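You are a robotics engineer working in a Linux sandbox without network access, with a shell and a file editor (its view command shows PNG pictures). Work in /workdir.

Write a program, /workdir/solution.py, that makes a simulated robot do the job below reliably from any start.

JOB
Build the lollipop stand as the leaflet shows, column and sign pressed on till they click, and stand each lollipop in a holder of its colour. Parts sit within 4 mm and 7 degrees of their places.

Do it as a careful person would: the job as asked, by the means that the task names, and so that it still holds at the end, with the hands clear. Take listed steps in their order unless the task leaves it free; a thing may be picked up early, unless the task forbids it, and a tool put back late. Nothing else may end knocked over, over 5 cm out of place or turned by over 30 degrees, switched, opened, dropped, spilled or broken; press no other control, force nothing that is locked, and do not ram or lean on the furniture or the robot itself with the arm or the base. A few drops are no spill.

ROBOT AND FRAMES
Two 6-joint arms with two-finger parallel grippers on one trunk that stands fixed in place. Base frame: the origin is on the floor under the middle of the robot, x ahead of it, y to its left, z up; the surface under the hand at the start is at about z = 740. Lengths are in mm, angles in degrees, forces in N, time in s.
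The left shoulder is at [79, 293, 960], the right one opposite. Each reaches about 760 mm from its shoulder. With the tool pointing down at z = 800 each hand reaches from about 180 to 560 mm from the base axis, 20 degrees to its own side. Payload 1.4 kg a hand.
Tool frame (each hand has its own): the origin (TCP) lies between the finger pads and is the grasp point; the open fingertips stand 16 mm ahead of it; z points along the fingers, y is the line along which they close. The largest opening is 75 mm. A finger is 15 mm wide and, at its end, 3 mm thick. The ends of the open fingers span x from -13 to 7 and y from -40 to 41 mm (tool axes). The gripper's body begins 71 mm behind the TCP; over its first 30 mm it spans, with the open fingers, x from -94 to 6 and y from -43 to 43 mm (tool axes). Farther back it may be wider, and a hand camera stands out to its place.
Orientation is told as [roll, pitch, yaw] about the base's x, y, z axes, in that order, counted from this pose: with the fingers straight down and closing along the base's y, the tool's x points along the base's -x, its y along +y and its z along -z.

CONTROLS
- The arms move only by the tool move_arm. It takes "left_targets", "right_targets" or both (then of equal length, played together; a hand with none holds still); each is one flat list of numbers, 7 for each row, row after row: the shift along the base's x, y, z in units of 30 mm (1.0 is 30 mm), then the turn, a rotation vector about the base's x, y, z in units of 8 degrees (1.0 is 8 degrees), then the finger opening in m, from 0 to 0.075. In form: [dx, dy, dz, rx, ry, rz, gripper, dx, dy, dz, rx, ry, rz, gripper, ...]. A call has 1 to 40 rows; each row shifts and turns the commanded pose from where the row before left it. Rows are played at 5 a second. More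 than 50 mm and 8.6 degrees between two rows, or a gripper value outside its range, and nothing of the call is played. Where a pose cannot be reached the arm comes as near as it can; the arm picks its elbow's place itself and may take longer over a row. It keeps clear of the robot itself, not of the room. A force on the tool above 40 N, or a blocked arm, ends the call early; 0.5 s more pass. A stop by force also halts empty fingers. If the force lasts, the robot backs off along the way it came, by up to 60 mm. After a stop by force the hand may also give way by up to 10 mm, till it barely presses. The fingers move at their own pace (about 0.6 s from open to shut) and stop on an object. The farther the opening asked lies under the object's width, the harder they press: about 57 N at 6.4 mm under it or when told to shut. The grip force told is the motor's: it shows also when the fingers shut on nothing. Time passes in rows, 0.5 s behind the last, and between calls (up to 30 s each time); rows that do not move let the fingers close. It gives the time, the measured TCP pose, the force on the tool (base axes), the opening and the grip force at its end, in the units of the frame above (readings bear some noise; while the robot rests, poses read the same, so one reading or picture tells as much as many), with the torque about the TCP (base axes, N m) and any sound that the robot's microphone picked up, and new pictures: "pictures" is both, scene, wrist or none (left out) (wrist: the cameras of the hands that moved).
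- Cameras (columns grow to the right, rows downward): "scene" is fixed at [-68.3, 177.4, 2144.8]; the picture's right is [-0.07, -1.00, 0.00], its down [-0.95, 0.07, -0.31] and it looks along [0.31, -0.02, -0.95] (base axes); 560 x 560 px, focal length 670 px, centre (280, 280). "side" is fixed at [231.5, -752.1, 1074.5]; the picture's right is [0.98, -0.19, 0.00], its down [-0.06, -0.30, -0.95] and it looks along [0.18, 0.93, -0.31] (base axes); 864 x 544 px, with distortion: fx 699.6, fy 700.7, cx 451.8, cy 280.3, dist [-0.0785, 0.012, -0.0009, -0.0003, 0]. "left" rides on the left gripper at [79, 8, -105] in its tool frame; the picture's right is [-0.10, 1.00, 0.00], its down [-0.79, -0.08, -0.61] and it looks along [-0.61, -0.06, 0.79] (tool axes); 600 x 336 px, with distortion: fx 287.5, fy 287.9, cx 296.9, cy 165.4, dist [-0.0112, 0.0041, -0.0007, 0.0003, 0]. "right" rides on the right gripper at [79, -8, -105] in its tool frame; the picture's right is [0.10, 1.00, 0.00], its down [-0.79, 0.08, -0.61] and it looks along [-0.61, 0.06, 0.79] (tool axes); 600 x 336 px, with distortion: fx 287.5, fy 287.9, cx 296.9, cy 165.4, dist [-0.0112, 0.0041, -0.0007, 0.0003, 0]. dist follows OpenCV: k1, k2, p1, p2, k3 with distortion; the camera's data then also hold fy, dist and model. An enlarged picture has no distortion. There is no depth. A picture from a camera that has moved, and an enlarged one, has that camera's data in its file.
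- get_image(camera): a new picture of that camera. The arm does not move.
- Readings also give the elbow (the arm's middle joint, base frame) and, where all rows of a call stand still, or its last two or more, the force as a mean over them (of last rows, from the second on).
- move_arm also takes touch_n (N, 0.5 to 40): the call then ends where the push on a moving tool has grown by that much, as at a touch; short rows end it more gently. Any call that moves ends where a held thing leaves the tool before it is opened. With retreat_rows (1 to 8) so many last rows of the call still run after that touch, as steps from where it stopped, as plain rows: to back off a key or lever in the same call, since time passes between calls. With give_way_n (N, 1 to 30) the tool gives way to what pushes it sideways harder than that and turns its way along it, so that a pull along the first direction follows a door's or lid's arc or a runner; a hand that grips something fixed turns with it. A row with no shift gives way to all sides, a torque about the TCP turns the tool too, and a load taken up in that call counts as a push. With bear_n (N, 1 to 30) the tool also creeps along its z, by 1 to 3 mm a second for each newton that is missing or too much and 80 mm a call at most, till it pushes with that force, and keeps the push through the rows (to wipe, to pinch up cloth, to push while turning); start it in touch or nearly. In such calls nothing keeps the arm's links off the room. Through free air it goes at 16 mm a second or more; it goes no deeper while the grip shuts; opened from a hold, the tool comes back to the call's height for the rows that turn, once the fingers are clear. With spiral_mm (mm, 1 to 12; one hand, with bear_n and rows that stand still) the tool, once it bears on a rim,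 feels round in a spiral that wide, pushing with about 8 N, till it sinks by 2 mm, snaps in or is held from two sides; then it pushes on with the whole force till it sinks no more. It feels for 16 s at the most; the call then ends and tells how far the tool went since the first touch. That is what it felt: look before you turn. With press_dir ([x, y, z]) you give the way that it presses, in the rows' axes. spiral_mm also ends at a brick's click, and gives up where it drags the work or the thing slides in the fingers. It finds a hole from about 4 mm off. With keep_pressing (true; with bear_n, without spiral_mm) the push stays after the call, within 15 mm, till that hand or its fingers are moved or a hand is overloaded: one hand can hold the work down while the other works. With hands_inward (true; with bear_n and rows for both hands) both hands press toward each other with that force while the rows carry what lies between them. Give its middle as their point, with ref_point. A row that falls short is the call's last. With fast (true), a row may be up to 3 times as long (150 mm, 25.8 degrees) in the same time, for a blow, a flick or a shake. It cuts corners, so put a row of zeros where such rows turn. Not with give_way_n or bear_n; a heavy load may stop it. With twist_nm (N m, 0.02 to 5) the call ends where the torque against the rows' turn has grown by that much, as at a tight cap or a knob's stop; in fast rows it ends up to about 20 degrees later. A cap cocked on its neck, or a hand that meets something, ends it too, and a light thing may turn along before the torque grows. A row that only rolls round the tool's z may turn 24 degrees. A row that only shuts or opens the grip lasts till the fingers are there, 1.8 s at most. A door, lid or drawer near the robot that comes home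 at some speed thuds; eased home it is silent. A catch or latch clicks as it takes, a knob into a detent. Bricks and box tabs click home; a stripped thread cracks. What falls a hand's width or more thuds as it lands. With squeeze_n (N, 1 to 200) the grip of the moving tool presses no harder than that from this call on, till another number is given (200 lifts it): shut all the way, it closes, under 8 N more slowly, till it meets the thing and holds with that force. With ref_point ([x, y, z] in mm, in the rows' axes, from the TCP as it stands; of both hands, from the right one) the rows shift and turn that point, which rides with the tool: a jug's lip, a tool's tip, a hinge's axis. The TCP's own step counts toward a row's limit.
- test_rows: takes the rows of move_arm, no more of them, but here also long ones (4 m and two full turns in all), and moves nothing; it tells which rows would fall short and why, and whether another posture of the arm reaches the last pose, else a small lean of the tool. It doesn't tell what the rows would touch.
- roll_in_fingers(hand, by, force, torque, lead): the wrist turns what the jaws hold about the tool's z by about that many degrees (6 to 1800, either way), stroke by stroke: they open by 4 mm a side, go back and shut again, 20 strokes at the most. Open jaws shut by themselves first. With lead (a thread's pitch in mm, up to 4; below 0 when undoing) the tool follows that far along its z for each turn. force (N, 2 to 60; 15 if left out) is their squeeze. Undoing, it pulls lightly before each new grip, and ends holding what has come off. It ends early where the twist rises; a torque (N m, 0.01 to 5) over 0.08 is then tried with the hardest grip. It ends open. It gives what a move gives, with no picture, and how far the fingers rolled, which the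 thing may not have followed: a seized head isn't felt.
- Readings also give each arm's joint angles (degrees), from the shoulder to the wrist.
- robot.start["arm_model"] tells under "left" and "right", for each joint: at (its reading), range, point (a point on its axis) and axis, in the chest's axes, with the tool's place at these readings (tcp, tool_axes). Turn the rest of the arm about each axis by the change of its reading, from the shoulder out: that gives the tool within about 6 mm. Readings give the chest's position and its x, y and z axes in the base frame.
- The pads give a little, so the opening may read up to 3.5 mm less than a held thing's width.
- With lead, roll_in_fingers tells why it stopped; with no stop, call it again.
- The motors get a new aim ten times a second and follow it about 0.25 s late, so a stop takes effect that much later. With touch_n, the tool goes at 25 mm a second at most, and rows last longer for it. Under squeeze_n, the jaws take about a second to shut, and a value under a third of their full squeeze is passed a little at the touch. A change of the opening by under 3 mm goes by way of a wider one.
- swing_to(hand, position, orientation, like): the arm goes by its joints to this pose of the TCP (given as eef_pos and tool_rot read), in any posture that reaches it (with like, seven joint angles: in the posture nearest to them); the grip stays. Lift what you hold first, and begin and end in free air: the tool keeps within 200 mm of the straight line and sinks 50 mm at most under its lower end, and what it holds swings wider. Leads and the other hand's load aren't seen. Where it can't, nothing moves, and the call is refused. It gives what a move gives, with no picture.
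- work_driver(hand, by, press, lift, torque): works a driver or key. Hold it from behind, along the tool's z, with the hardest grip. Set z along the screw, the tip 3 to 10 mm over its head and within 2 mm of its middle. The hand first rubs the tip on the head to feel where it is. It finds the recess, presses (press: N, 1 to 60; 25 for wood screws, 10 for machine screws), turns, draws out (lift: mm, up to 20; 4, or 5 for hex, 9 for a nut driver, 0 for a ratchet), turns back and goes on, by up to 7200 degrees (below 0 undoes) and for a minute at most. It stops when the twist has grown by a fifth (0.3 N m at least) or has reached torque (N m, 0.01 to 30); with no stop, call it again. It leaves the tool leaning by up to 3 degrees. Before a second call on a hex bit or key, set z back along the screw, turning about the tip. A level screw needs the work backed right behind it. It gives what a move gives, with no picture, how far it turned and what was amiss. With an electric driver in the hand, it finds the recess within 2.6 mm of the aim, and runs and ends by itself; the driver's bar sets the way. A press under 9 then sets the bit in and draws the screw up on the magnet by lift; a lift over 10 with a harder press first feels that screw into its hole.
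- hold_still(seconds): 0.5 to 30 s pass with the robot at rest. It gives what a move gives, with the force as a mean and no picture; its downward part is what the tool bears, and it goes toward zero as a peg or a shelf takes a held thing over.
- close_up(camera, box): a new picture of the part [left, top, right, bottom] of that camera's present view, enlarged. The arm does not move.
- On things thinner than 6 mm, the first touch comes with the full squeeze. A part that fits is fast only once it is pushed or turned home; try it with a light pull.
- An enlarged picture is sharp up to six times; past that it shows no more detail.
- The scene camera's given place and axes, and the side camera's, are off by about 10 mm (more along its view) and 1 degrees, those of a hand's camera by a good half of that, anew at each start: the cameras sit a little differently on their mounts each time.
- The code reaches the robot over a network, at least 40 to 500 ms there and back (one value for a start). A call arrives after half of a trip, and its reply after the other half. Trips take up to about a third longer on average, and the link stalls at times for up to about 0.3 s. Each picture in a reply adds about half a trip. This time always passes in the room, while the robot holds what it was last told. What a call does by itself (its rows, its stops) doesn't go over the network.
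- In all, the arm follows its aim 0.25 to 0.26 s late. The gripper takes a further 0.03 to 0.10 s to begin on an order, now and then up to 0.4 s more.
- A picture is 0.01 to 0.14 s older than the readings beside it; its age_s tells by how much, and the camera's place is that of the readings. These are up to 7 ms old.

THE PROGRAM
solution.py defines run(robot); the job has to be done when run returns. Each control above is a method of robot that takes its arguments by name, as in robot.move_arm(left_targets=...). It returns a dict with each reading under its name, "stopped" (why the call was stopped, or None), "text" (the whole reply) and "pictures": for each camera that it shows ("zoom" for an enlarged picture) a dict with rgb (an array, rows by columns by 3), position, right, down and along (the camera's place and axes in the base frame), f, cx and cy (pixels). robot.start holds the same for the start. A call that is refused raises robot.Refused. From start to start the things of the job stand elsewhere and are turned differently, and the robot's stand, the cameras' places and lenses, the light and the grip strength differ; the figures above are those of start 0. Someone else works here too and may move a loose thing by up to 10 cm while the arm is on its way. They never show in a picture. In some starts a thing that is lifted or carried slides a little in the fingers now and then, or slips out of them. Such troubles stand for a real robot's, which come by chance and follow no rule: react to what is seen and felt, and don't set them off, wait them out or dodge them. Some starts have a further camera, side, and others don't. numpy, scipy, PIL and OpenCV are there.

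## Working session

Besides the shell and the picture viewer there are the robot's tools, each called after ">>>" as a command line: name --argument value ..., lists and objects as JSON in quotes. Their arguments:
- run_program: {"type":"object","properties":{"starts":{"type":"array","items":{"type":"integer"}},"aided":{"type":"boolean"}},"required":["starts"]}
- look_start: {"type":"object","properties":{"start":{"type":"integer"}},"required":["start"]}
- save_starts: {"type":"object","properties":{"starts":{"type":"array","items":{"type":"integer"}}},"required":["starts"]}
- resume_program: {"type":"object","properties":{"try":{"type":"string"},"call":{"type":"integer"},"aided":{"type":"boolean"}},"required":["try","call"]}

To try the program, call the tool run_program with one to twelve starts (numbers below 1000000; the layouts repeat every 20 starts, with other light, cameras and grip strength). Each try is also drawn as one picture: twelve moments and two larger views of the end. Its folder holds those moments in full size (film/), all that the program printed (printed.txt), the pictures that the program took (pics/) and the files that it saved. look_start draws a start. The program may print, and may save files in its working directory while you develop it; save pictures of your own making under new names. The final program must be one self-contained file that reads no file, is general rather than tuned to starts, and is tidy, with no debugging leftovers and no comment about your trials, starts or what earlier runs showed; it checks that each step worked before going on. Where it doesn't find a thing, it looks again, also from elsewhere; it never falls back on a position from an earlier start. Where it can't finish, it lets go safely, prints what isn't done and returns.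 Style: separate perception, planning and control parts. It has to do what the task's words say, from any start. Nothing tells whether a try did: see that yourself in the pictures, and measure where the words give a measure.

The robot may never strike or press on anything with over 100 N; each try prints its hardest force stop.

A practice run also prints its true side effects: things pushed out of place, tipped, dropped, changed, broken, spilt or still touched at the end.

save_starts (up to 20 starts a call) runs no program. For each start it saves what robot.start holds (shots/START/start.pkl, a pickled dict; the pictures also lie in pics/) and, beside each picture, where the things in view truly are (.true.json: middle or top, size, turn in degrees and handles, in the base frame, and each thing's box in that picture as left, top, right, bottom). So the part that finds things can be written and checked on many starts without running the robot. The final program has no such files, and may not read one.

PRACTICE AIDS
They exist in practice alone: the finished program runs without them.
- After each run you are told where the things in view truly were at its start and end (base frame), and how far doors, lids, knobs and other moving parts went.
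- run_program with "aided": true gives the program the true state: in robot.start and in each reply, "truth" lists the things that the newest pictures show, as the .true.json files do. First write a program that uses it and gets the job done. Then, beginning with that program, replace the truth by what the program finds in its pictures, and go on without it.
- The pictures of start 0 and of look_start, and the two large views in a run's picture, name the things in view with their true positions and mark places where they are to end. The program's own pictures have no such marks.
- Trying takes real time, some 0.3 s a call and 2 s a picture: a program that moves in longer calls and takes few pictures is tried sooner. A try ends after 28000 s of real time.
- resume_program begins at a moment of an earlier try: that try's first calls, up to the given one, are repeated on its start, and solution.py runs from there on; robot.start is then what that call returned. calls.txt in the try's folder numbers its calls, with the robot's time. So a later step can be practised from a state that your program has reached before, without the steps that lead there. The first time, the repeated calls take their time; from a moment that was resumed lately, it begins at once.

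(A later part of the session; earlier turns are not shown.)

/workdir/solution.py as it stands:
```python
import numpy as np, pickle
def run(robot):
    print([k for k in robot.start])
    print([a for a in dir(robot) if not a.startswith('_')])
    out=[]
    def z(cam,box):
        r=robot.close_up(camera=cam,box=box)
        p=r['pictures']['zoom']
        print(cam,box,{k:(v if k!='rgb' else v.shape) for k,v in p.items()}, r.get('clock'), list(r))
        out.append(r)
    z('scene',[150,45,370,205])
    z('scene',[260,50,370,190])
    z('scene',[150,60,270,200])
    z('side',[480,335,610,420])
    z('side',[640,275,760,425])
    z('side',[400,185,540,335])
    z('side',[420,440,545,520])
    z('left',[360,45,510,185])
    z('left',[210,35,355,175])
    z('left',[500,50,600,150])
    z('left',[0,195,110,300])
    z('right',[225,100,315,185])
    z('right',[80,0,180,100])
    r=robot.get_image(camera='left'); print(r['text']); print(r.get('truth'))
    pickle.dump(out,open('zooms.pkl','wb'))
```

View /workdir/view/sides.png

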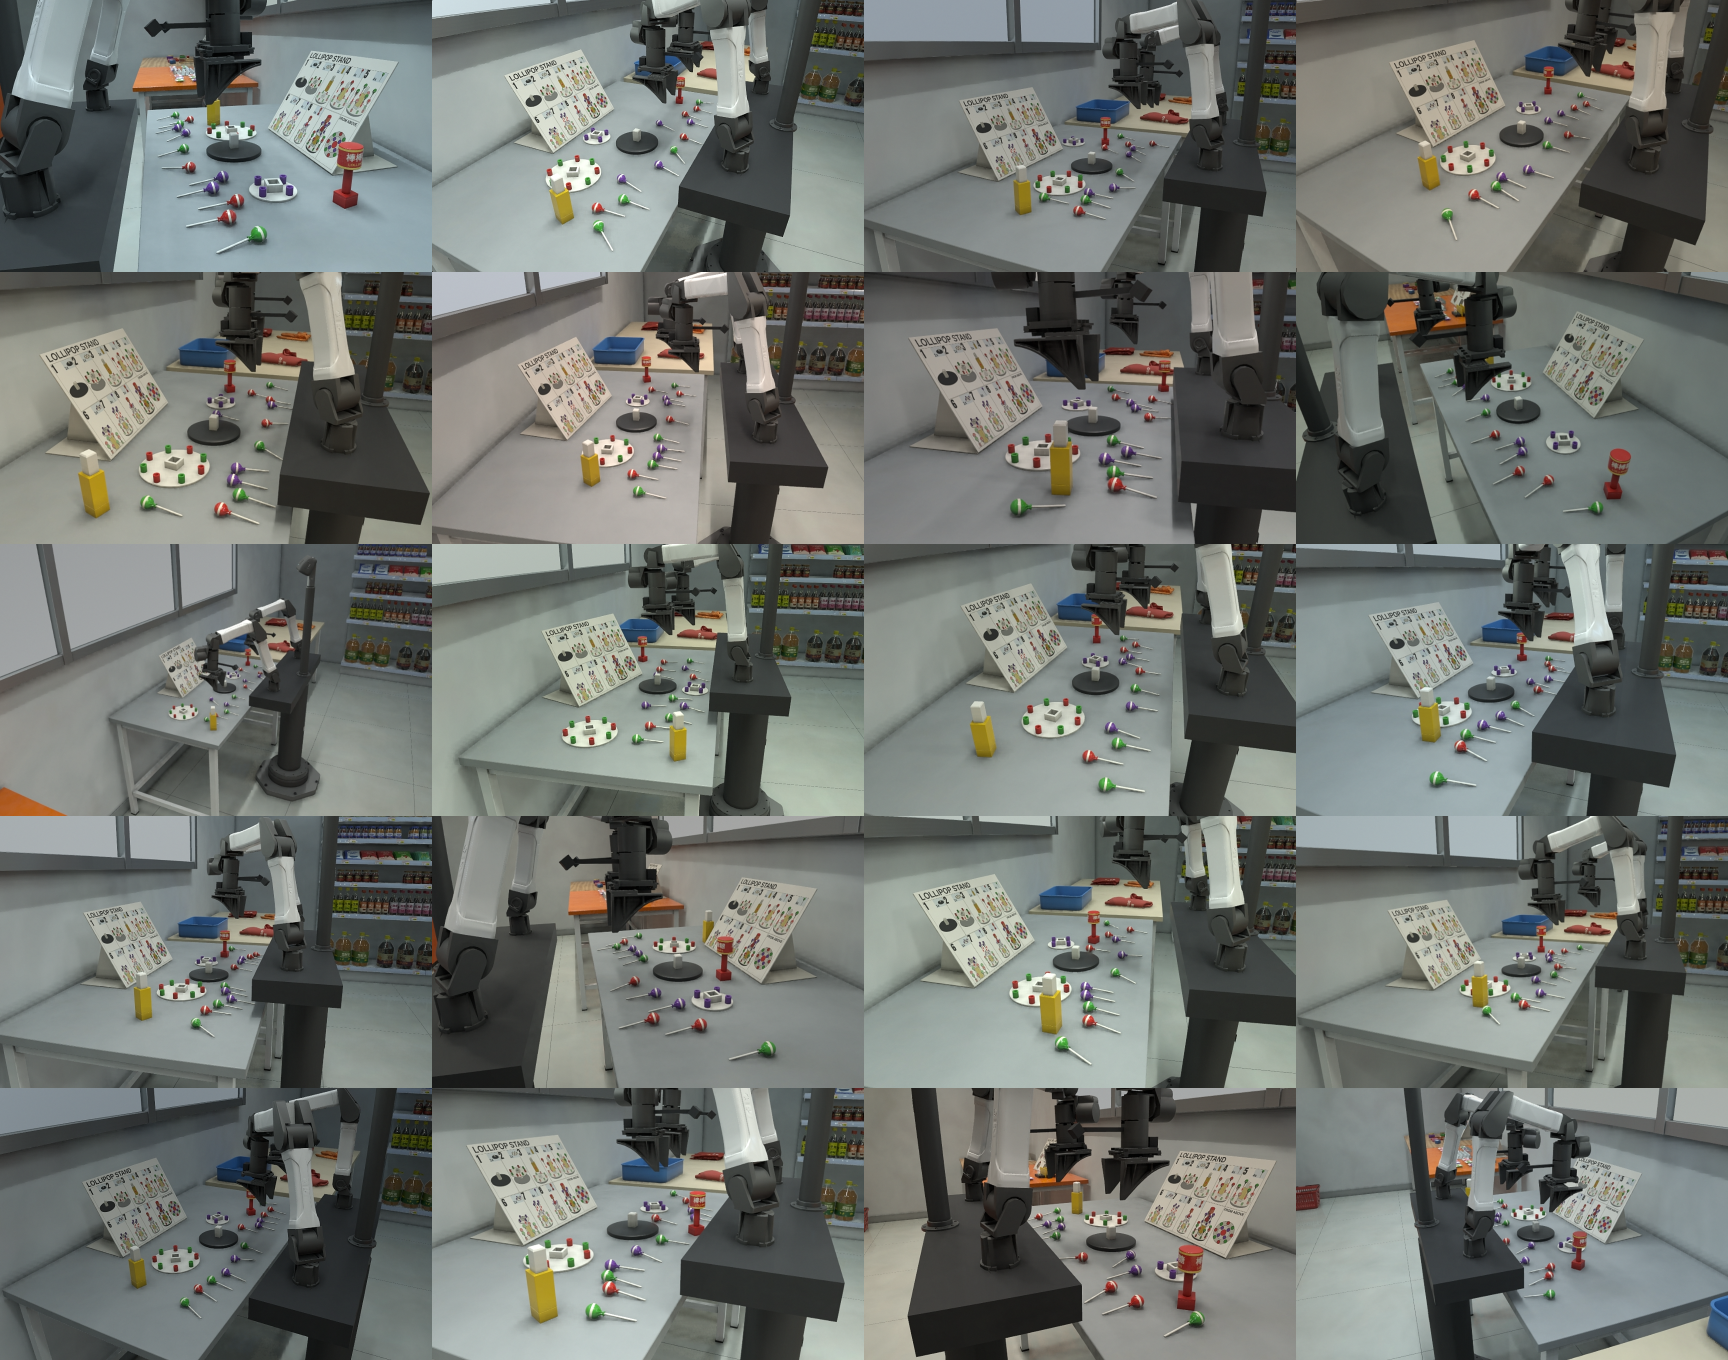

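```bash
cd /workdir; mkdir -p dev/x; cat > dev/base0.py <<'E'
import numpy as np, cv2, pickle, time
from scipy.spatial.transform import Rotation as Rot
np.set_printoptions(precision=2,suppress=True,linewidth=200)
R0=np.diag([-1.,1,-1])
def rot(v): return Rot.from_rotvec(np.radians(v)).as_matrix()
def rv(R): return np.degrees(Rot.from_matrix(R).as_rotvec())
def Rx(a): return rot([a,0,0])
def Ry(a): return rot([0,a,0])
def Rz(a): return rot([0,0,a])
def pose(R,p):
    T=np.eye(4);T[:3,:3]=R;T[:3,3]=p;return T
def inv(T): return pose(T[:3,:3].T,-T[:3,:3].T@T[:3,3])
def tool(p,az=0,tilt=0,roll=0): return pose(Rz(az)@Ry(-tilt)@R0@Rz(roll),p)
def read_pose(r,side): return pose(Rot.from_euler('xyz',r[side+'_tool_rot'],degrees=True).as_matrix()@R0,r[side+'_eef_pos'])
def canon(q,side):
    s=-1 if side=='left' else 1
    return np.array([s*q[0],q[1],q[3]-90,q[4],-s*(q[5]-90),s*q[6]])
RT=np.array([[0,0,1],[0,1,0],[-1,0,0.]])
def frames(a,side):
    T=pose(Rz(a[0]),[60,300 if side=='left' else -300,960]);F=[T]
    for R,p in ((Ry(a[1]),[20,0,0]),(Ry(a[2]),[0,0,264]),(Ry(a[3]),[245,0,60]),(Rz(a[4]),[74,0,0]),(Rx(a[5]),[0,0,0]),(RT,[166.3,0,-44])):
        T=T@pose(R,p);F.append(T)
    return F
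def fk(a,side): return frames(a,side)[-1]
LIM={'left':np.array([[-173,148],[-88,118],[-88,85],[-88,88],[-88,88],[-118,118]]),'right':np.array([[-148,173],[-88,118],[-88,85],[-88,88],[-88,88],[-118,118]])}
def ik(T,side):
    W=T[:3,3]-166.3*T[:3,2]-44*T[:3,0]-[60,300 if side=='left' else -300,960]
    az=np.degrees(np.arctan2(W[1],W[0]));M=Rz(-az)@T[:3,:3]@RT.T
    p,y,r=Rot.from_matrix(M).as_euler('YZX',degrees=True)
    x=np.hypot(W[0],W[1])-20-74*np.cos(np.radians(p));z=W[2]+74*np.sin(np.radians(p))
    d=np.hypot(x,z);l1,l2=264,np.hypot(245,60)
    if d>l1+l2-1 or d<30: return None
    e1=np.arctan2(z,x)+np.arccos((l1*l1+d*d-l2*l2)/(2*l1*d));e2=np.arctan2(z-l1*np.sin(e1),x-l1*np.cos(e1))
    p2=90-np.degrees(e1);p23=np.degrees(np.arctan2(60,245)-e2)
    a=np.array([az,p2,p23-p2,p-p23,y,r])
    return a if np.all(a>LIM[side][:,0]) and np.all(a<LIM[side][:,1]) else None
class Bot:
    def __init__(s,robot):
        s.robot=robot;s.last=robot.start;s.log=[('start',{},robot.start)];s.open={'left':.075,'right':.075}
        s.cmd={k:read_pose(s.last,k) for k in s.open}
    def call(s,name,**kw):
        r=getattr(s.robot,name)(**kw);s.log.append((name,kw,r))
        if 'left_eef_pos' in r: s.last=r
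        return r
    def pose(s,side): return read_pose(s.last,side)
    def step(s,side,d,w=(0,0,0),n=None,hold=0,**kw):
        d=np.array(d,float);w=np.array(w,float)
        n=n or int(max(1,np.ceil(np.linalg.norm(d)/30),np.ceil(np.linalg.norm(w)/8)))
        rows=[*(d/n/30),*(w/n/8),s.open[side]]*n+[0,0,0,0,0,0,s.open[side]]*hold
        s.cmd[side]=pose(rot(w)@s.cmd[side][:3,:3],s.cmd[side][:3,3]+d)
        return s.call('move_arm',**{side+'_targets':[float(x) for x in rows]},**kw)
    def to_cmd(s,side,T,**kw):
        C=s.cmd[side];return s.step(side,T[:3,3]-C[:3,3],rv(T[:3,:3]@C[:3,:3].T),**kw)
    def to(s,side,T,**kw):
        C=s.pose(side);return s.step(side,T[:3,3]-C[:3,3],rv(T[:3,:3]@C[:3,:3].T),**kw)
    def err(s,side,T):
        C=s.pose(side);return np.r_[C[:3,3]-T[:3,3],rv(C[:3,:3]@T[:3,:3].T)]
    def zoom(s,cam,box): return s.call('close_up',camera=cam,box=[int(round(b)) for b in box])['pictures']['zoom']
    def save(s): pickle.dump(s.log,open('log.pkl','wb'))
def proj(p,X):
    X=np.atleast_2d(X)-p['position'];z=X@p['along']
    return np.c_[p['f']*(X@p['right'])/z+p['cx'],p.get('fy',p['f'])*(X@p['down'])/z+p['cy']]
CAM={'left':np.array([79,8,-105.]),'right':np.array([79,-8,-105.])}
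def look_pose(side,P,dist,az,tilt,roll=0,off=12):
    """tool pose with P seen `off` degrees above the optical axis (toward tool z)"""
    T=tool([0,0,0],az,tilt,roll);a=np.radians(37.7-off)
    T[:3,3]=P-T[:3,:3]@(CAM[side]+dist*np.array([-np.sin(a),0,np.cos(a)]));return T
E
cat > dev/x/e1.py <<'E'
def run(robot):
    b=Bot(robot);rng=np.random.default_rng(0)
    th={t['name']:t for t in robot.start['truth']}
    for side in ('left','right'):
        print('fk err',side,(fk(canon(robot.start[side+'_joint angles'],side),side)-b.pose(side))[:3,3])
    for side,name,rad in (('left','large stand tier',105),('right','small stand tier',70)):
        P=np.array(th[name]['centre']);k=0
        while k<18:
            base=np.array([60,300 if side=='left' else -300]);az0=np.degrees(np.arctan2(*(P[:2]-base)[::-1]))
            T=look_pose(side,P,rng.uniform(290,380),az0+rng.uniform(-55,55),rng.uniform(-12,35),rng.uniform(-20,20),off=rng.uniform(10,16))
            a=ik(T,side)
            if a is None or T[2,3]<915 or abs(T[1,3]-base[1])>230: continue
            k+=1;t=time.time()
            r=b.to_cmd(side,T,hold=2,pictures='wrist');p=r['pictures'][side]
            uv=proj(p,P)[0];R=rad/np.linalg.norm(P-p['position'])*287+15
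            b.zoom(side,[max(0,uv[0]-R*1.5),max(0,uv[1]-R),min(600,uv[0]+R*1.5),min(336,uv[1]+R)])
            print(side,k,'q',a,'dq',canon(r[side+'_joint angles'],side)-a,'e',b.err(side,T),'F',r[side+'_wrist_force'],r['clock'],r['stopped'],round(time.time()-t,1))
        T=tool([300,300 if side=='left' else -300,980]);b.to_cmd(side,T,hold=2)
        for d in ([1,0,0],)*5+([-1,0,0],)*5+([0,1,0],)*5+([0,-1,0],)*5+([0,0,1],)*5+([0,0,-1],)*5:
            if side=='left':
                b.step(side,np.array(d)*2);print(d,b.err(side,T),b.last['left_wrist_force'])
    print(r['text'])
    b.save()
E
cat dev/base0.py dev/x/e1.py > solution.py
```

```text
(no output)
```

>>> run_program --starts '[0]' --aided true

```text
start 0: the program ran to its end; ended at 121 s after 104 calls; force stops 0; side effects: none; picture: runs/003_start0/film.png
truly, at the start (base frame, mm): large stand tier middle [467.0, 355.0, 752.0], turned -90.0 degrees; small stand tier middle [464.0, -91.0, 752.0], turned 174.0 degrees; cherry lollipop middle [341.0, -138.0, 748.0], turned -92.0 degrees; apple lollipop middle [266.0, 191.0, 748.0], turned -76.0 degrees; cherry lollipop middle [316.0, 525.0, 748.0], turned -82.0 degrees; apple lollipop middle [268.0, 605.0, 748.0], turned -78.0 degrees; cherry lollipop middle [272.0, 70.0, 748.0], turned -118.0 degrees; apple lollipop middle [274.0, 471.0, 748.0], turned -91.0 degrees; cherry lollipop middle [312.0, -197.0, 748.0], turned -91.0 degrees; apple lollipop middle [350.0, -271.0, 748.0], turned -74.0 degrees; grape lollipop middle [304.0, -73.0, 748.0], turned -87.0 degrees; grape lollipop middle [291.0, 338.0, 748.0], turned -56.0 degrees; grape lollipop middle [335.0, -20.0, 748.0], turned -87.0 degrees; grape lollipop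 middle [263.0, 417.0, 748.0], turned -81.0 degrees; stand column middle [429.0, 482.0, 806.0], turned 46.0 degrees; stand sign middle [588.0, -174.0, 802.0], turned 106.0 degrees
truly, at the end (base frame, mm): large stand tier middle [467.0, 355.0, 752.0], turned -90.0 degrees; small stand tier middle [464.0, -91.0, 752.0], turned 174.0 degrees; cherry lollipop middle [341.0, -138.0, 748.0], turned -92.0 degrees; apple lollipop middle [266.0, 191.0, 748.0], turned -76.0 degrees; cherry lollipop middle [316.0, 525.0, 748.0], turned -82.0 degrees; apple lollipop middle [268.0, 605.0, 748.0], turned -78.0 degrees; cherry lollipop middle [272.0, 70.0, 748.0], turned -118.0 degrees; apple lollipop middle [274.0, 471.0, 748.0], turned -91.0 degrees; cherry lollipop middle [312.0, -197.0, 748.0], turned -91.0 degrees; apple lollipop middle [350.0, -271.0, 748.0], turned -74.0 degrees; grape lollipop middle [304.0, -73.0, 748.0], turned -87.0 degrees; grape lollipop middle [291.0, 338.0, 748.0], turned -56.0 degrees; grape lollipop middle [335.0, -20.0, 748.0], turned -87.0 degrees; grape lollipop middle [263.0, 417.0, 748.0], turned -81.0 degrees; stand column middle [429.0, 482.0, 806.0], turned 46.0 degrees; stand sign middle [588.0, -174.0, 802.0], turned 106.0 degrees
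ne 3.9
right 9 q [ 24.36  12.96   5.79  61.08   2.21 -21.89] dq [-0.26  0.74 -0.49  0.02  0.39 -0.41] e [ 2.21  0.19 -2.19  0.15  0.37  0.25] F [3.0, 0.0, 0.7] 99.5 None 3.5
right 10 q [ 28.61  45.34 -41.69  87.41   0.24  22.79] dq [-0.21 -1.14  1.39 -0.61 -0.14 -0.39] e [-0.62 -2.94  2.07  0.02 -0.36  0.19] F [-4.3, -3.2, -1.3] 102.0 None 4.0
right 11 q [32.12 19.47 -6.03 67.04 -2.85 29.44] dq [-0.42  0.13  0.53 -0.24  0.45 -0.34] e [-0.2  -1.93 -2.55  0.13  0.49 -0.02] F [4.4, 2.3, 1.1] 103.7 None 3.0
right 12 q [ 16.23   6.24  14.75  52.92  12.85 -21.11] dq [ 0.07  0.46 -0.05  0.28 -0.45  0.41] e [-0.81 -1.18 -2.27 -0.55  0.6  -0.44] F [3.8, 1.0, 1.1] 106.0 None 4.0
right 13 q [ 47.14  -2.8   29.03  44.14 -18.98  29.28] dq [-0.24 -0.8   0.27 -0.74  0.38 -0.58] e [ 1.65  1.12  3.26  0.99 -0.56  0.31] F [0.4, 0.1, 1.4] 108.2 None 3.7
right 14 q [  5.79 -10.61  40.4   34.78  23.51 -37.03] dq [-0.09 -0.39  0.9  -0.38 -0.11  0.03] e [-2.58 -1.26 -2.52 -0.11  0.08 -0.18] F [-4.1, 0.6, -1.2] 110.5 None 3.8
right 15 q [ 17.96   2.98  26.89  38.96  11.   -41.84] dq [-0.06 -0.58  0.91 -0.66 -0.    0.44] e [-1.85 -0.64 -0.86  0.19 -0.25 -0.49] F [-5.8, -3.2, -2.0] 112.4 None 3.4
right 16 q [ 23.68   7.54  20.81  41.79   5.65 -11.83] dq [-0.18 -0.74  0.99 -0.69  0.15 -0.07] e [-1.61 -1.58 -0.77  0.26 -0.33 -0.06] F [-2.1, -2.0, -1.3] 114.6 None 3.7
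right 17 q [ 28.32  37.38 -29.5   80.65  -0.13  -5.79] dq [-0.32 -0.78  1.1  -0.55  0.23 -0.21] e [-0.79 -2.56  0.51  0.29 -0.11 -0.1 ] F [-6.1, -3.0, -1.6] 116.5 None 3.6
right 18 q [27.98 12.81  5.22 61.61 -0.38 -7.59] dq [ 0.02  0.79 -0.52  0.29  0.18  0.59] e [ 0.18  1.18 -1.77 -0.01  0.63 -0.54] F [4.1, 2.0, 1.6] 118.4 None 3.1
clock: 118.4
left_eef_pos: [299.7, 301.6, 978.9]
left_tool_rot: [0.0, 0.5, -0.2]
left_wrist_force: [0.7, 0.0, 0.6]
left_mean force: [1.21, 0.18, 0.07]
left_torque: [-0.03, 0.04, -0.01]
left_opening: 75.0
left_grip_force: 0.0
left_joint angles: [-0.3, 2.9, 0.0, 102.0, 75.6, 90.0, -0.6]
left_elbow: [93.3, 297.8, 1225.3]
right_eef_pos: [355.2, -149.9, 952.7]
right_tool_rot: [-1.4, -9.7, 35.1]
right_wrist_force: [4.1, 2.0, 1.6]
right_mean force: [3.82, 1.75, 1.39]
right_torque: [0.04, 0.02, -0.07]
right_opening: 74.8
right_grip_force: 0.1
right_joint angles: [28.0, 13.6, 0.0, 94.7, 61.9, 90.2, -7.0]
right_elbow: [130.5, -263.6, 1216.6]
right joints allow a turn about the tool's z of: [130.0, -110.0]
chest position: [0.2, 0.1, 960.0]
chest axes: [[1.0, 0.0, 0.0], [0.0, 1.0, 0.0], [0.0, 0.0, 1.0]]
```

```bash
cd /workdir; head -52 runs/003_start0/printed.txt | cut -c1-175 | sed 's/  */ /g' | awk 'NR<=8 || NR>20'; python3 -c "
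import pickle,cv2,numpy as np
L=pickle.load(open('runs/003_start0/log.pkl','rb'))
ims=[r['pictures']['zoom']['rgb'] for n,k,r in L if n=='close_up']
ims=[cv2.resize(i,(300,166),interpolation=cv2.INTER_AREA) for i in ims]
cv2.imwrite('view/a.png',np.vstack([np.hstack(ims[i:i+6]) for i in range(0,36,6)])[...,::-1])"
```

```text
fk err left [-0.09 -0.03 0.17]
fk err right [ 0.06 0.25 -0.09]
left 1 q [ -1.97 -10.37 30.8 48.69 7.95 -18.18] dq [-0.33 0.37 -0.4 0.51 -0.05 -0.32] e [-0.19 -1.44 0.18 -0.13 0.35 -0.05] F [2.9, -0.7, 2.0] 1.9 None 3.9
left 2 q [ 36.79 11.35 14.61 60.71 -28.12 64.3 ] dq [-0.39 -0.55 0.39 -0.41 0.62 -0.6 ] e [-0.35 -1.02 0.53 0.63 0.12 0.18] F [-2.8, -3.4, -1.9] 4.6 None 4.6
left 3 q [13.81 1.65 23.7 50.23 -6.84 18.36] dq [ 0.09 0.25 0.1 -0.13 -0.26 0.34] e [ 0.04 -0.07 -1.56 -0.23 0.15 -0.31] F [2.8, 0.7, 0.2] 6.8 None 3.7
left 4 q [ 18.81 0.8 17.59 58.42 -11.27 23.18] dq [-0.51 0.4 0.41 -0.32 0.47 -0.48] e [-0.52 -1.63 -4.16 0.15 0.73 0.06] F [-0.6, -1.4, -1.8] 8.5 None 3.2
left 5 q [ 4.9 39.43 -29.3 86.55 3.9 33.35] dq [ 0. -0.83 1. -0.65 -0.2 -0.35] e [-1.19 -0.75 1.1 -0.13 -0.52 0.39] F [-5.6, -0.5, -1.2] 10.8 None 3.1
left 6 q [ -1.68 18.48 -1.01 67.69 7.23 -37.88] dq [ 0.28 0.62 0.01 -0.09 -0.33 0.48] e [ 0.09 1.19 -3.25 -0.34 0.57 -0.19] F [4.2, 0.2, 0.8] 13.9 None 3.2
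[1, 0, 0] [ 0. 1.4 -2.1 -0.1 -0.1 -0.2] [-5.3, 0.6, -2.0]
[1, 0, 0] [ 2.3 1.5 -1.9 -0.1 -0.1 -0.2] [-6.7, 1.3, -3.6]
[1, 0, 0] [ 4.5 1.5 -1.9 -0.1 -0.1 -0.2] [-4.6, 0.6, -2.6]
[1, 0, 0] [ 6.8 1.3 -1.6 -0.1 -0.1 -0.2] [-3.6, 0.6, -2.1]
[1, 0, 0] [ 7.9 1.6 -1.9 -0.1 0. -0.2] [-4.0, 1.5, -2.6]
[-1, 0, 0] [ 7.9 1.6 -1.8 -0.1 -0.1 -0.2] [-0.9, 1.5, -0.2]
[-1, 0, 0] [ 7.8 1.7 -1.7 -0.1 -0.1 -0.2] [2.2, -0.1, 1.3]
[-1, 0, 0] [ 5.6 1.1 -2.5 -0.1 0.2 -0.2] [5.0, 0.6, 2.1]
[-1, 0, 0] [ 3.9 1.3 -2.2 -0.1 0.2 -0.1] [4.6, 0.7, 1.8]
[-1, 0, 0] [ 2.3 1.4 -2.1 -0.1 0.2 -0.1] [3.2, 0.3, 1.2]
[0, 1, 0] [ 0.7 2.5 -3.2 -0.1 0.4 0. ] [2.4, -0.1, 1.0]
[0, 1, 0] [ 0.5 3.3 -2.9 -0.1 0.4 -0.1] [1.3, -0.9, -1.8]
[0, 1, 0] [ 0.5 6.2 -2.9 -0.1 0.4 -0.1] [1.6, -1.1, -0.7]
[0, 1, 0] [ 0.6 7.7 -3.1 -0.1 0.4 -0.1] [2.4, -0.9, 1.0]
[0, 1, 0] [ 0.3 9.7 -3. -0.1 0.4 -0.1] [1.1, -1.7, 0.0]
[0, -1, 0] [ 0.4 9.2 -3.1 -0.1 0.4 -0.1] [2.7, -0.1, -0.4]
[0, -1, 0] [ 0.4 8.3 -3.1 -0.1 0.4 -0.2] [2.0, -0.3, 0.1]
[0, -1, 0] [ 0.6 5.7 -3.2 -0.1 0.4 -0.2] [0.9, 1.9, 0.6]
[0, -1, 0] [ 0.5 4.2 -3. -0.1 0.4 -0.3] [2.8, 0.4, 0.0]
[0, -1, 0] [ 0.6 2.5 -3. -0.1 0.4 -0.2] [2.3, 0.8, 0.3]
[0, 0, 1] [-0.1 2.3 -2.9 -0.1 0.6 -0.2] [-1.2, 0.1, -2.8]
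[0, 0, 1] [-0.9 2.1 -1.4 -0.1 0.7 -0.2] [0.2, 0.3, -2.6]
[0, 0, 1] [-0.5 1.9 1. -0.1 0.6 -0.2] [0.3, 0.7, -1.4]
[0, 0, 1] [-0.6 2.2 2.4 -0.1 0.7 -0.2] [-0.9, 0.5, -2.1]
[0, 0, 1] [-0.3 2.2 5.2 -0.1 0.6 -0.2] [-0.5, -0.2, -2.4]
[0, 0, -1] [-0.1 2.2 5.2 -0.1 0.5 -0.2] [1.2, 0.6, 0.1]
[0, 0, -1] [ 0. 2.3 3.6 -0.1 0.5 -0.2] [0.5, 0.0, -0.8]
[0, 0, -1] [ 0.3 1.9 2.6 -0.1 0.4 -0.2] [3.5, 0.0, 1.7]
[0, 0, -1] [ 0.4 2.2 0.9 -0.1 0.4 -0.2] [2.0, 0.1, 2.2]
[0, 0, -1] [ 0.4 2. -0.6 -0.1 0.4 -0.2] [2.0, 0.3, 1.6]
right 1 q [ 22.11 27. -9.8 65.72 7.36 -29.37] dq [ 0.39 -0.2 0.2 0.08 -0.36 0.47] e [-2.05 1.22 0.5 -0.29 0.07 -0.21] F [-4.9, 0.0, -1.9] 79.6 None 3.8
right 2 q [31.36 12.99 8.04 57.24 -1.71 19.78] dq [-0.06 0.61 -0.24 0.16 0.41 0.02] e [-0.41 0.76 -2.65 0.04 0.73 -0.02] F [4.5, 0.6, -0.2] 82.2 None 3.5
```

View /workdir/view/a.png

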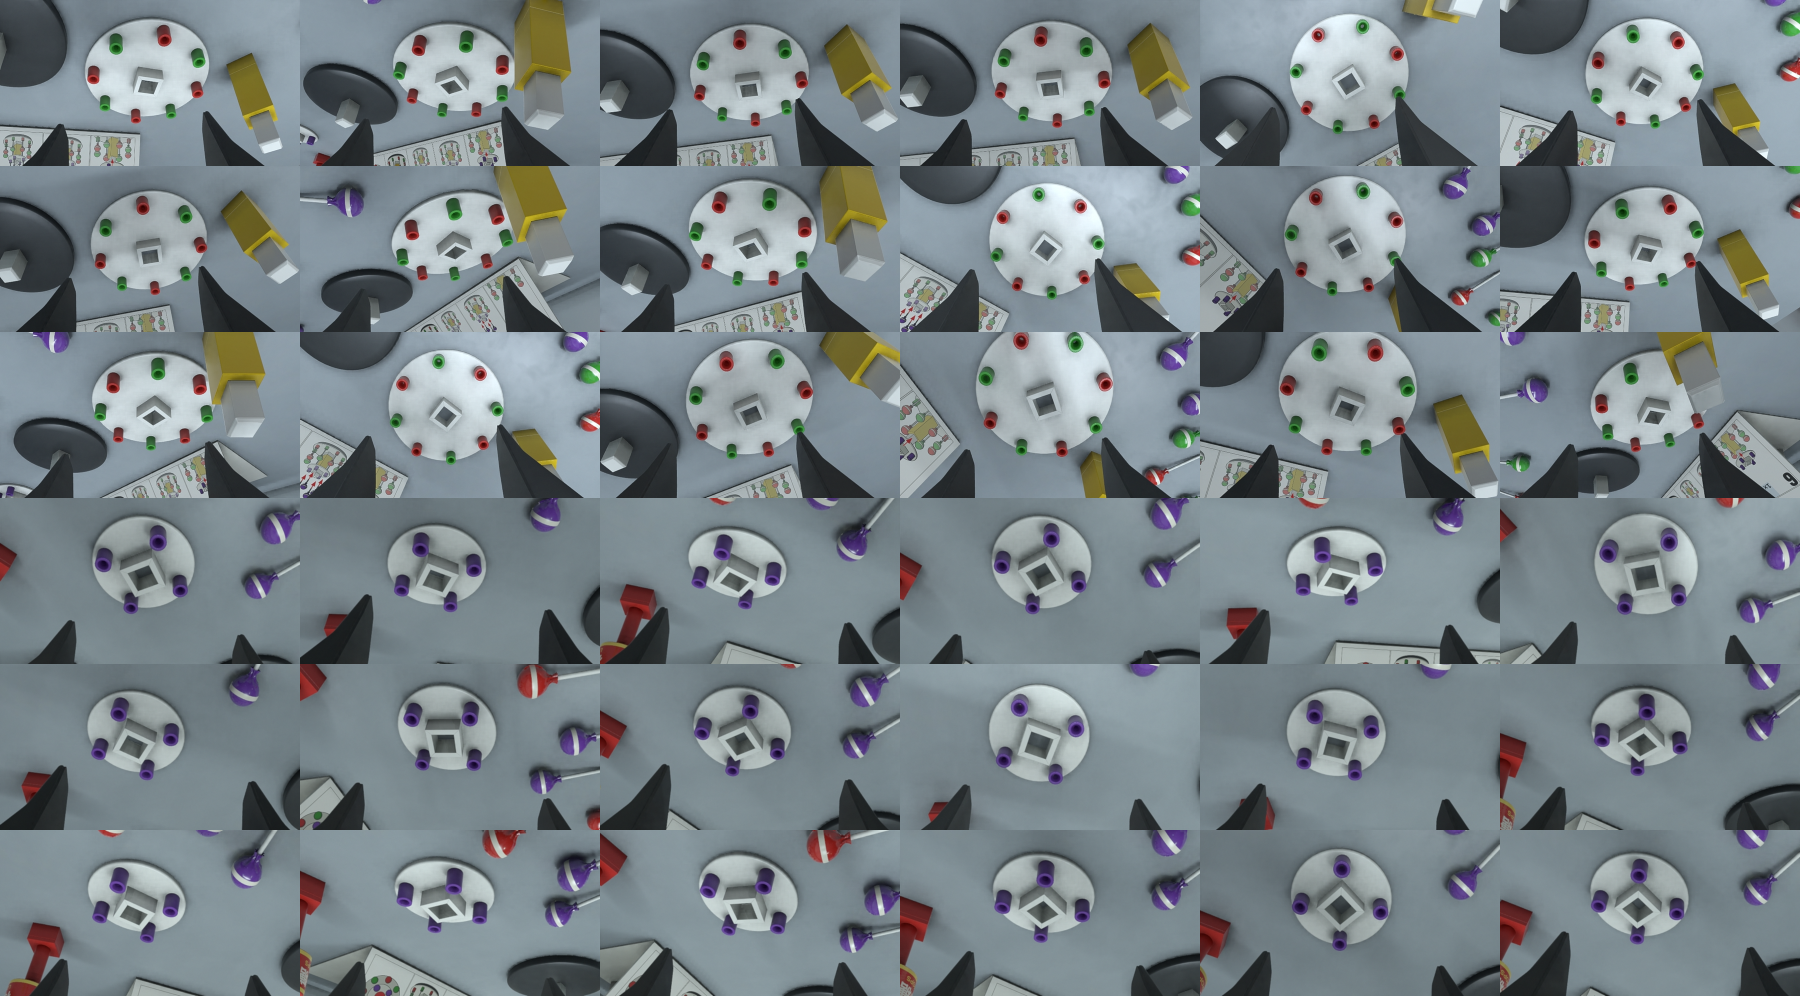

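```bash
cd /workdir; cat > dev/fit0.py <<'E'
import sys; sys.path.insert(0,'/workdir/dev')
from base0 import *
from scipy.spatial import ConvexHull
from scipy.ndimage import gaussian_filter1d
class Solid:
    def __init__(s,points,colour,coarse=None,edges=True):
        s.points=np.asarray(points,float);s.colour=colour;s.edges=edges
        s.planes=np.unique(ConvexHull(s.points if coarse is None else coarse).equations.round(4),axis=0)
def rings(profile,sides,at=(0,0),phase=0):
    a=np.radians(phase+np.arange(sides)*360/sides)
    return np.array([[at[0]+r*np.cos(t),at[1]+r*np.sin(t),z] for r,z in profile for t in a])
def turned(profile,colour,at=(0,0),sides=48):
    return Solid(rings(profile,sides,at),colour,rings(profile,16,at))
def square(profile,colour): return Solid(rings([(h*2**.5,z) for h,z in profile],4,phase=45),colour)
def fillet(r,z0,z1,f0,f1):
    a=np.radians([0,30,60,90])
    return [(r-f0+f0*np.sin(t),z0+f0-f0*np.cos(t)) for t in a]+[(r-f1+f1*np.cos(t),z1-f1+f1*np.sin(t)) for t in a]
def hidden(X,eye,solids,skip=None):
    d=eye-X;L=np.linalg.norm(d,axis=1);d=d/L[:,None];out=np.zeros(len(X),bool)
    for s in solids:
        if s is skip: continue
        a=X@s.planes[:,:3].T+s.planes[:,3];b=d@s.planes[:,:3].T
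        t=-a/np.where(np.abs(b)<1e-9,1e-9,b)
        lo=np.where(b<0,t,1.0).max(1);hi=np.where(b>=0,t,1e9).min(1)
        out|=(np.maximum(lo,1.0)<np.minimum(hi,L))
    return out
class View:
    def __init__(s,p):
        s.T=pose(np.c_[p['right'],p['down'],p['along']],p['position']);U,_,V=np.linalg.svd(s.T[:3,:3]);s.T[:3,:3]=U@V
        s.f=p['f'];s.c=np.array([p['cx'],p['cy']])-.5;s.img=p['rgb'].astype(np.float32);s.h,s.w=s.img.shape[:2]
    def px(s,Xc): return s.f*Xc[:,:2]/Xc[:,2:]+s.c
def ap(T,X): return X@T[:3,:3].T+T[:3,3]
def outline(solid,T,v,step=5):
    uv=v.px(ap(T,solid.points));i=cv2.convexHull(uv.astype(np.float32),returnPoints=False)[:,0];j=np.roll(i,-1)
    e=uv[j]-uv[i];L=np.linalg.norm(e,axis=1)+1e-9;c=np.r_[0,np.cumsum(L)];t=np.arange(step/2,c[-1],step)
    k=np.searchsorted(c,t)-1;w=(t-c[k])/L[k];n=np.c_[e[k,1],-e[k,0]]/L[k,None]
    return i[k],j[k],w,n
def search(v,uv,n,R):
    s=np.arange(-R-4,R+4.01,.5);tn=np.c_[-n[:,1],n[:,0]];P=0
    for o in (-1,0,1):
        g=(uv[:,None]+s[None,:,None]*n[:,None]+o*tn[:,None]).astype(np.float32)
        P=P+cv2.remap(v.img,g[...,0],g[...,1],cv2.INTER_LINEAR,borderMode=cv2.BORDER_REPLICATE)/3
    G=np.linalg.norm(gaussian_filter1d(P,1.5,axis=1,order=1),axis=2)*2
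    return s,G,P
def measure(model,T,v,R,others=()):
    eye=inv(T)[:3,3];out=[]
    for si,sol in enumerate(model):
        if not sol.edges: continue
        i,j,w,n=outline(sol,T,v);X=sol.points[i]*(1-w[:,None])+sol.points[j]*w[:,None];uv=v.px(ap(T,X))
        ok=~hidden(X,eye,model,sol)&(uv>3).all(1)&(uv<[v.w-4,v.h-4]).all(1)
        if ok.sum()<2: continue
        i,j,w,n,X,uv=[a[ok] for a in (i,j,w,n,X,uv)]
        s,G,P=search(v,uv,n,R)
        k=np.argmax((G*np.exp(-.5*(s/R)**2)*(np.abs(s)<=R))[:,1:-1],1)+1;r=np.arange(len(k))
        a,b,c=G[r,k-1],G[r,k],G[r,k+1];den=a-2*b+c
        off=s[k]+.5*np.clip(.5*(a-c)/np.where(den<-1e-6,den,-1e-6),-1,1)
        good=(b>4)&(b>=a)&(b>=c)
        out.append(dict(si=si,i=i[good],j=j[good],w=w[good],n=n[good],X=X[good],e=(uv+off[:,None]*n)[good],g=b[good]))
    return out
def nudge(T,x): return T@pose(rot(x[3:6]),x[:3])
def fit(model,T,v,ranges=(14,8,5,3,2),prior=(30,30,30,5,5,5)):
    for R in ranges:
        m=measure(model,T,v,R);X,n,e=[np.vstack([a[k] for a in m]) for k in ('X','n','e')]
        for it in range(4):
            f=lambda x:((v.px(ap(nudge(T,x),X))-e)*n).sum(1)
            r=f(np.zeros(6));J=np.array([(f(d*1e-3)-r)/1e-3 for d in np.eye(6)]).T
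            w=1/(1+(r/(R/4))**2);H=(J*w[:,None]).T@J+np.diag(1/np.array(prior,float)**2)
            T=nudge(T,-np.linalg.solve(H,J.T@(w*r)))
    return T,np.median(np.abs(r)),m
def draw(model,T,v,k=2):
    im=cv2.resize(v.img.astype(np.uint8),None,fx=k,fy=k,interpolation=cv2.INTER_CUBIC);eye=inv(T)[:3,3]
    for sol in model:
        i,j,w,n=outline(sol,T,v,3);X=sol.points[i]*(1-w[:,None])+sol.points[j]*w[:,None]
        for p in v.px(ap(T,X))[~hidden(X,eye,model,sol)]: cv2.circle(im,tuple(int(round(a)) for a in (p+.5)*k-.5),1,(0,255,255),-1)
    return im
def colours(img):
    g=np.median(img.reshape(-1,3),0);c=img/g*g.mean()+6;c=c/c.sum(2,keepdims=True);r,g,b=c[...,0],c[...,1],c[...,2]
    return dict(red=r-np.maximum(g,b)>.2,green=g-np.maximum(r,b)>.13,purple=(b-g>.16)&(r>g),yellow=(np.minimum(r,g)-b>.18))
def tier(d,large=True):
    M=[turned(fillet(85 if large else 52,0,d['t'],d['f'],d['f']),'white',sides=96),square([(d['hub'],d['t']),(d['hub'],d['hubz'])],'white')]
    for k in range(8) if large else (1,3,5,7):
        a=np.radians(45*k);R=d['R']
        M.append(turned(fillet(d['r'],d['t'],d['hz'],1e-3,d['hf']),'purple' if not large else ('red','green')[k%2],(R*np.cos(a),R*np.sin(a))))
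    return M
def shift_init(model,T,v):
    C=colours(v.img);S=0;pad=120
    for col in set(s.colour for s in model)&set(C):
        m=np.zeros((v.h,v.w),np.float32)
        for s in model:
            if s.colour==col: cv2.fillConvexPoly(m,cv2.convexHull(v.px(ap(T,s.points)).round().astype(np.int32)),1)
        S=S+cv2.matchTemplate(cv2.copyMakeBorder(C[col].astype(np.float32),pad,pad,pad,pad,cv2.BORDER_CONSTANT),m,cv2.TM_CCORR)
    y,x=np.unravel_index(np.argmax(S),S.shape);c=v.px(T[None,:3,3])[0]
    a=np.r_[(c-v.c)/v.f,1];b=np.r_[(c+[x-pad,y-pad]-v.c)/v.f,1];w=np.cross(a,b)/np.linalg.norm(a)/np.linalg.norm(b)
    return pose(rot(np.degrees(w)),[0,0,0])@T
def fit_dims(build,d,keys,Ts,Vs,rounds=3):
    from scipy.optimize import least_squares
    from scipy.sparse import lil_matrix
    for _ in range(rounds):
        M=build(d);ms=[measure(M,T,v,2.5) for T,v in zip(Ts,Vs)]
        def res(M,T,v,m): return np.concatenate([((v.px(ap(T,M[a['si']].points[a['i']]*(1-a['w'][:,None])+M[a['si']].points[a['j']]*a['w'][:,None]))-a['e'])*a['n']).sum(1) for a in m])
        Mp=[build({**d,k:d[k]+.01}) for k in keys];n=len(keys);H=np.eye(n+6*len(Ts))*1e-2;g=np.zeros(len(H));al=[]
        for q,(T,v,m) in enumerate(zip(Ts,Vs,ms)):
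            r=res(M,T,v,m);J=np.array([(res(x,T,v,m)-r)/.01 for x in Mp]+[(res(M,nudge(T,e*1e-3),v,m)-r)/1e-3 for e in np.eye(6)]).T
            w=1/(1+(r/.5)**2);ix=np.r_[np.arange(n),n+6*q+np.arange(6)];H[np.ix_(ix,ix)]+=(J*w[:,None]).T@J;g[ix]+=J.T@(w*r);al.append(r)
        x=-np.linalg.solve(H,g);d={**d,**{k:d[k]+x[i] for i,k in enumerate(keys)}};Ts=[nudge(T,x[n+6*q:n+6*q+6]) for q,T in enumerate(Ts)]
    print({k:round(float(d[k]),2) for k in keys},'med res',np.median(np.abs(np.concatenate(al))).round(3))
    return d,Ts
E
cat > dev/x/a1.py <<'E'
import sys; sys.path.insert(0,'/workdir/dev')
from fit0 import *
L=pickle.load(open('runs/003_start0/log.pkl','rb'))
obs=[(L[i-1][2],r['pictures']['zoom']) for i,(n,k,r) in enumerate(L) if n=='close_up']
out={};ims=[]
for side,O,W,large in (('left',obs[:18],pose(Rz(-90),[467,355,740]),True),('right',obs[18:],pose(Rz(174),[464,-91,740]),False)):
    d=dict(t=6,f=2,hub=17,hubz=24,R=72 if large else 40,r=7.75,hz=24,hf=.8);M=tier(d,large);Vs=[View(p) for r,p in O];Ts=[]
    for v in Vs:
        T=shift_init(M,inv(v.T)@W,v);T,e,m=fit(M,T,v);Ts.append(T)
    d,Ts=fit_dims(lambda d:tier(d,large),d,['t','f','hub','hubz','R','r','hz','hf'],Ts,Vs,8)
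    M=tier(d,large);ims.append(draw(M,Ts[2],Vs[2]))
    out[side]=[(r,v.T,W@inv(T)) for (r,p),v,T in zip(O,Vs,Ts)]
    for r,Tr,Tt in out[side][:7]:
        P=read_pose(r,side);Q=Tt@inv(Tr)@P
        print(canon(r[side+'_joint angles'],side),'tcp err',Q[:3,3]-P[:3,3],'rot',rv(Q[:3,:3]@P[:3,:3].T))
pickle.dump(out,open('dev/cal1.pkl','wb'))
cv2.imwrite('view/a.png',np.vstack([i[:,200:1000] for i in ims])[...,::-1])
E
time python3 dev/x/a1.py
```

```text
{'t': 6.82, 'f': 0.81, 'hub': 17.08, 'hubz': 24.4, 'R': 73.55, 'r': 7.59, 'hz': 24.8, 'hf': -0.12} med res 0.103
[ -2.3 -10.   30.4  49.2   7.9 -18.5] tcp err [-3.07  1.97  3.16] rot [-0.26  0.78  0.71]
[ 36.4  10.8  15.   60.3 -27.5  63.7] tcp err [-0.26 -0.39  3.09] rot [-0.88  1.38  0.43]
[13.9  1.9 23.8 50.1 -7.1 18.7] tcp err [-2.13  1.86  3.28] rot [-0.47  1.12  0.88]
[ 18.3   1.2  18.   58.1 -10.8  22.7] tcp err [-2.16  0.62  3.28] rot [-0.53  1.21  0.64]
[  4.9  38.6 -28.3  85.9   3.7  33. ] tcp err [2.12 2.03 3.95] rot [-0.04  0.77  1.02]
[ -1.4  19.1  -1.   67.6   6.9 -37.4] tcp err [-2.29  2.88  4.03] rot [0.02 0.69 0.93]
[ 7.2  2.3 18.7 56.5  0.4 11.3] tcp err [-1.76  0.48  3.88] rot [-0.22  1.08  0.69]
{'t': 2.61, 'f': 1.45, 'hub': 17.07, 'hubz': 20.5, 'R': 40.24, 'r': 7.51, 'hz': 20.64, 'hf': -0.19} med res 0.086
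[ 22.5  26.8  -9.6  65.8   7.  -28.9] tcp err [-3.62  2.67  1.15] rot [ 0.9  -1.69  3.81]
[31.3 13.6  7.8 57.4 -1.3 19.8] tcp err [-4.68  3.69  0.71] rot [ 0.74 -1.51  3.61]
[ 41.   -2.3  31.7  39.3 -13.3  19.7] tcp err [-7.22  3.94  0.79] rot [ 0.02 -1.15  3.63]
[ 22.7  24.8 -18.5  77.5   5.  -22.7] tcp err [-4.12  3.49  1.4 ] rot [ 0.94 -1.62  3.79]
[28.8 -8.  37.  35.   1.  18. ] tcp err [-6.12  2.43  2.1 ] rot [-0.06 -2.18  3.57]
[ 28.1  41.4 -29.9  77.3   0.6 -35.9] tcp err [-2.72  2.04  0.01] rot [ 1.28 -0.94  3.44]
[37.4 15.2  1.6 64.8 -7.7 23.3] tcp err [-5.45  4.91  0.37] rot [ 0.82 -0.91  3.61]
real	0m26.754s
user	0m24.735s
sys	0m0.940s
```

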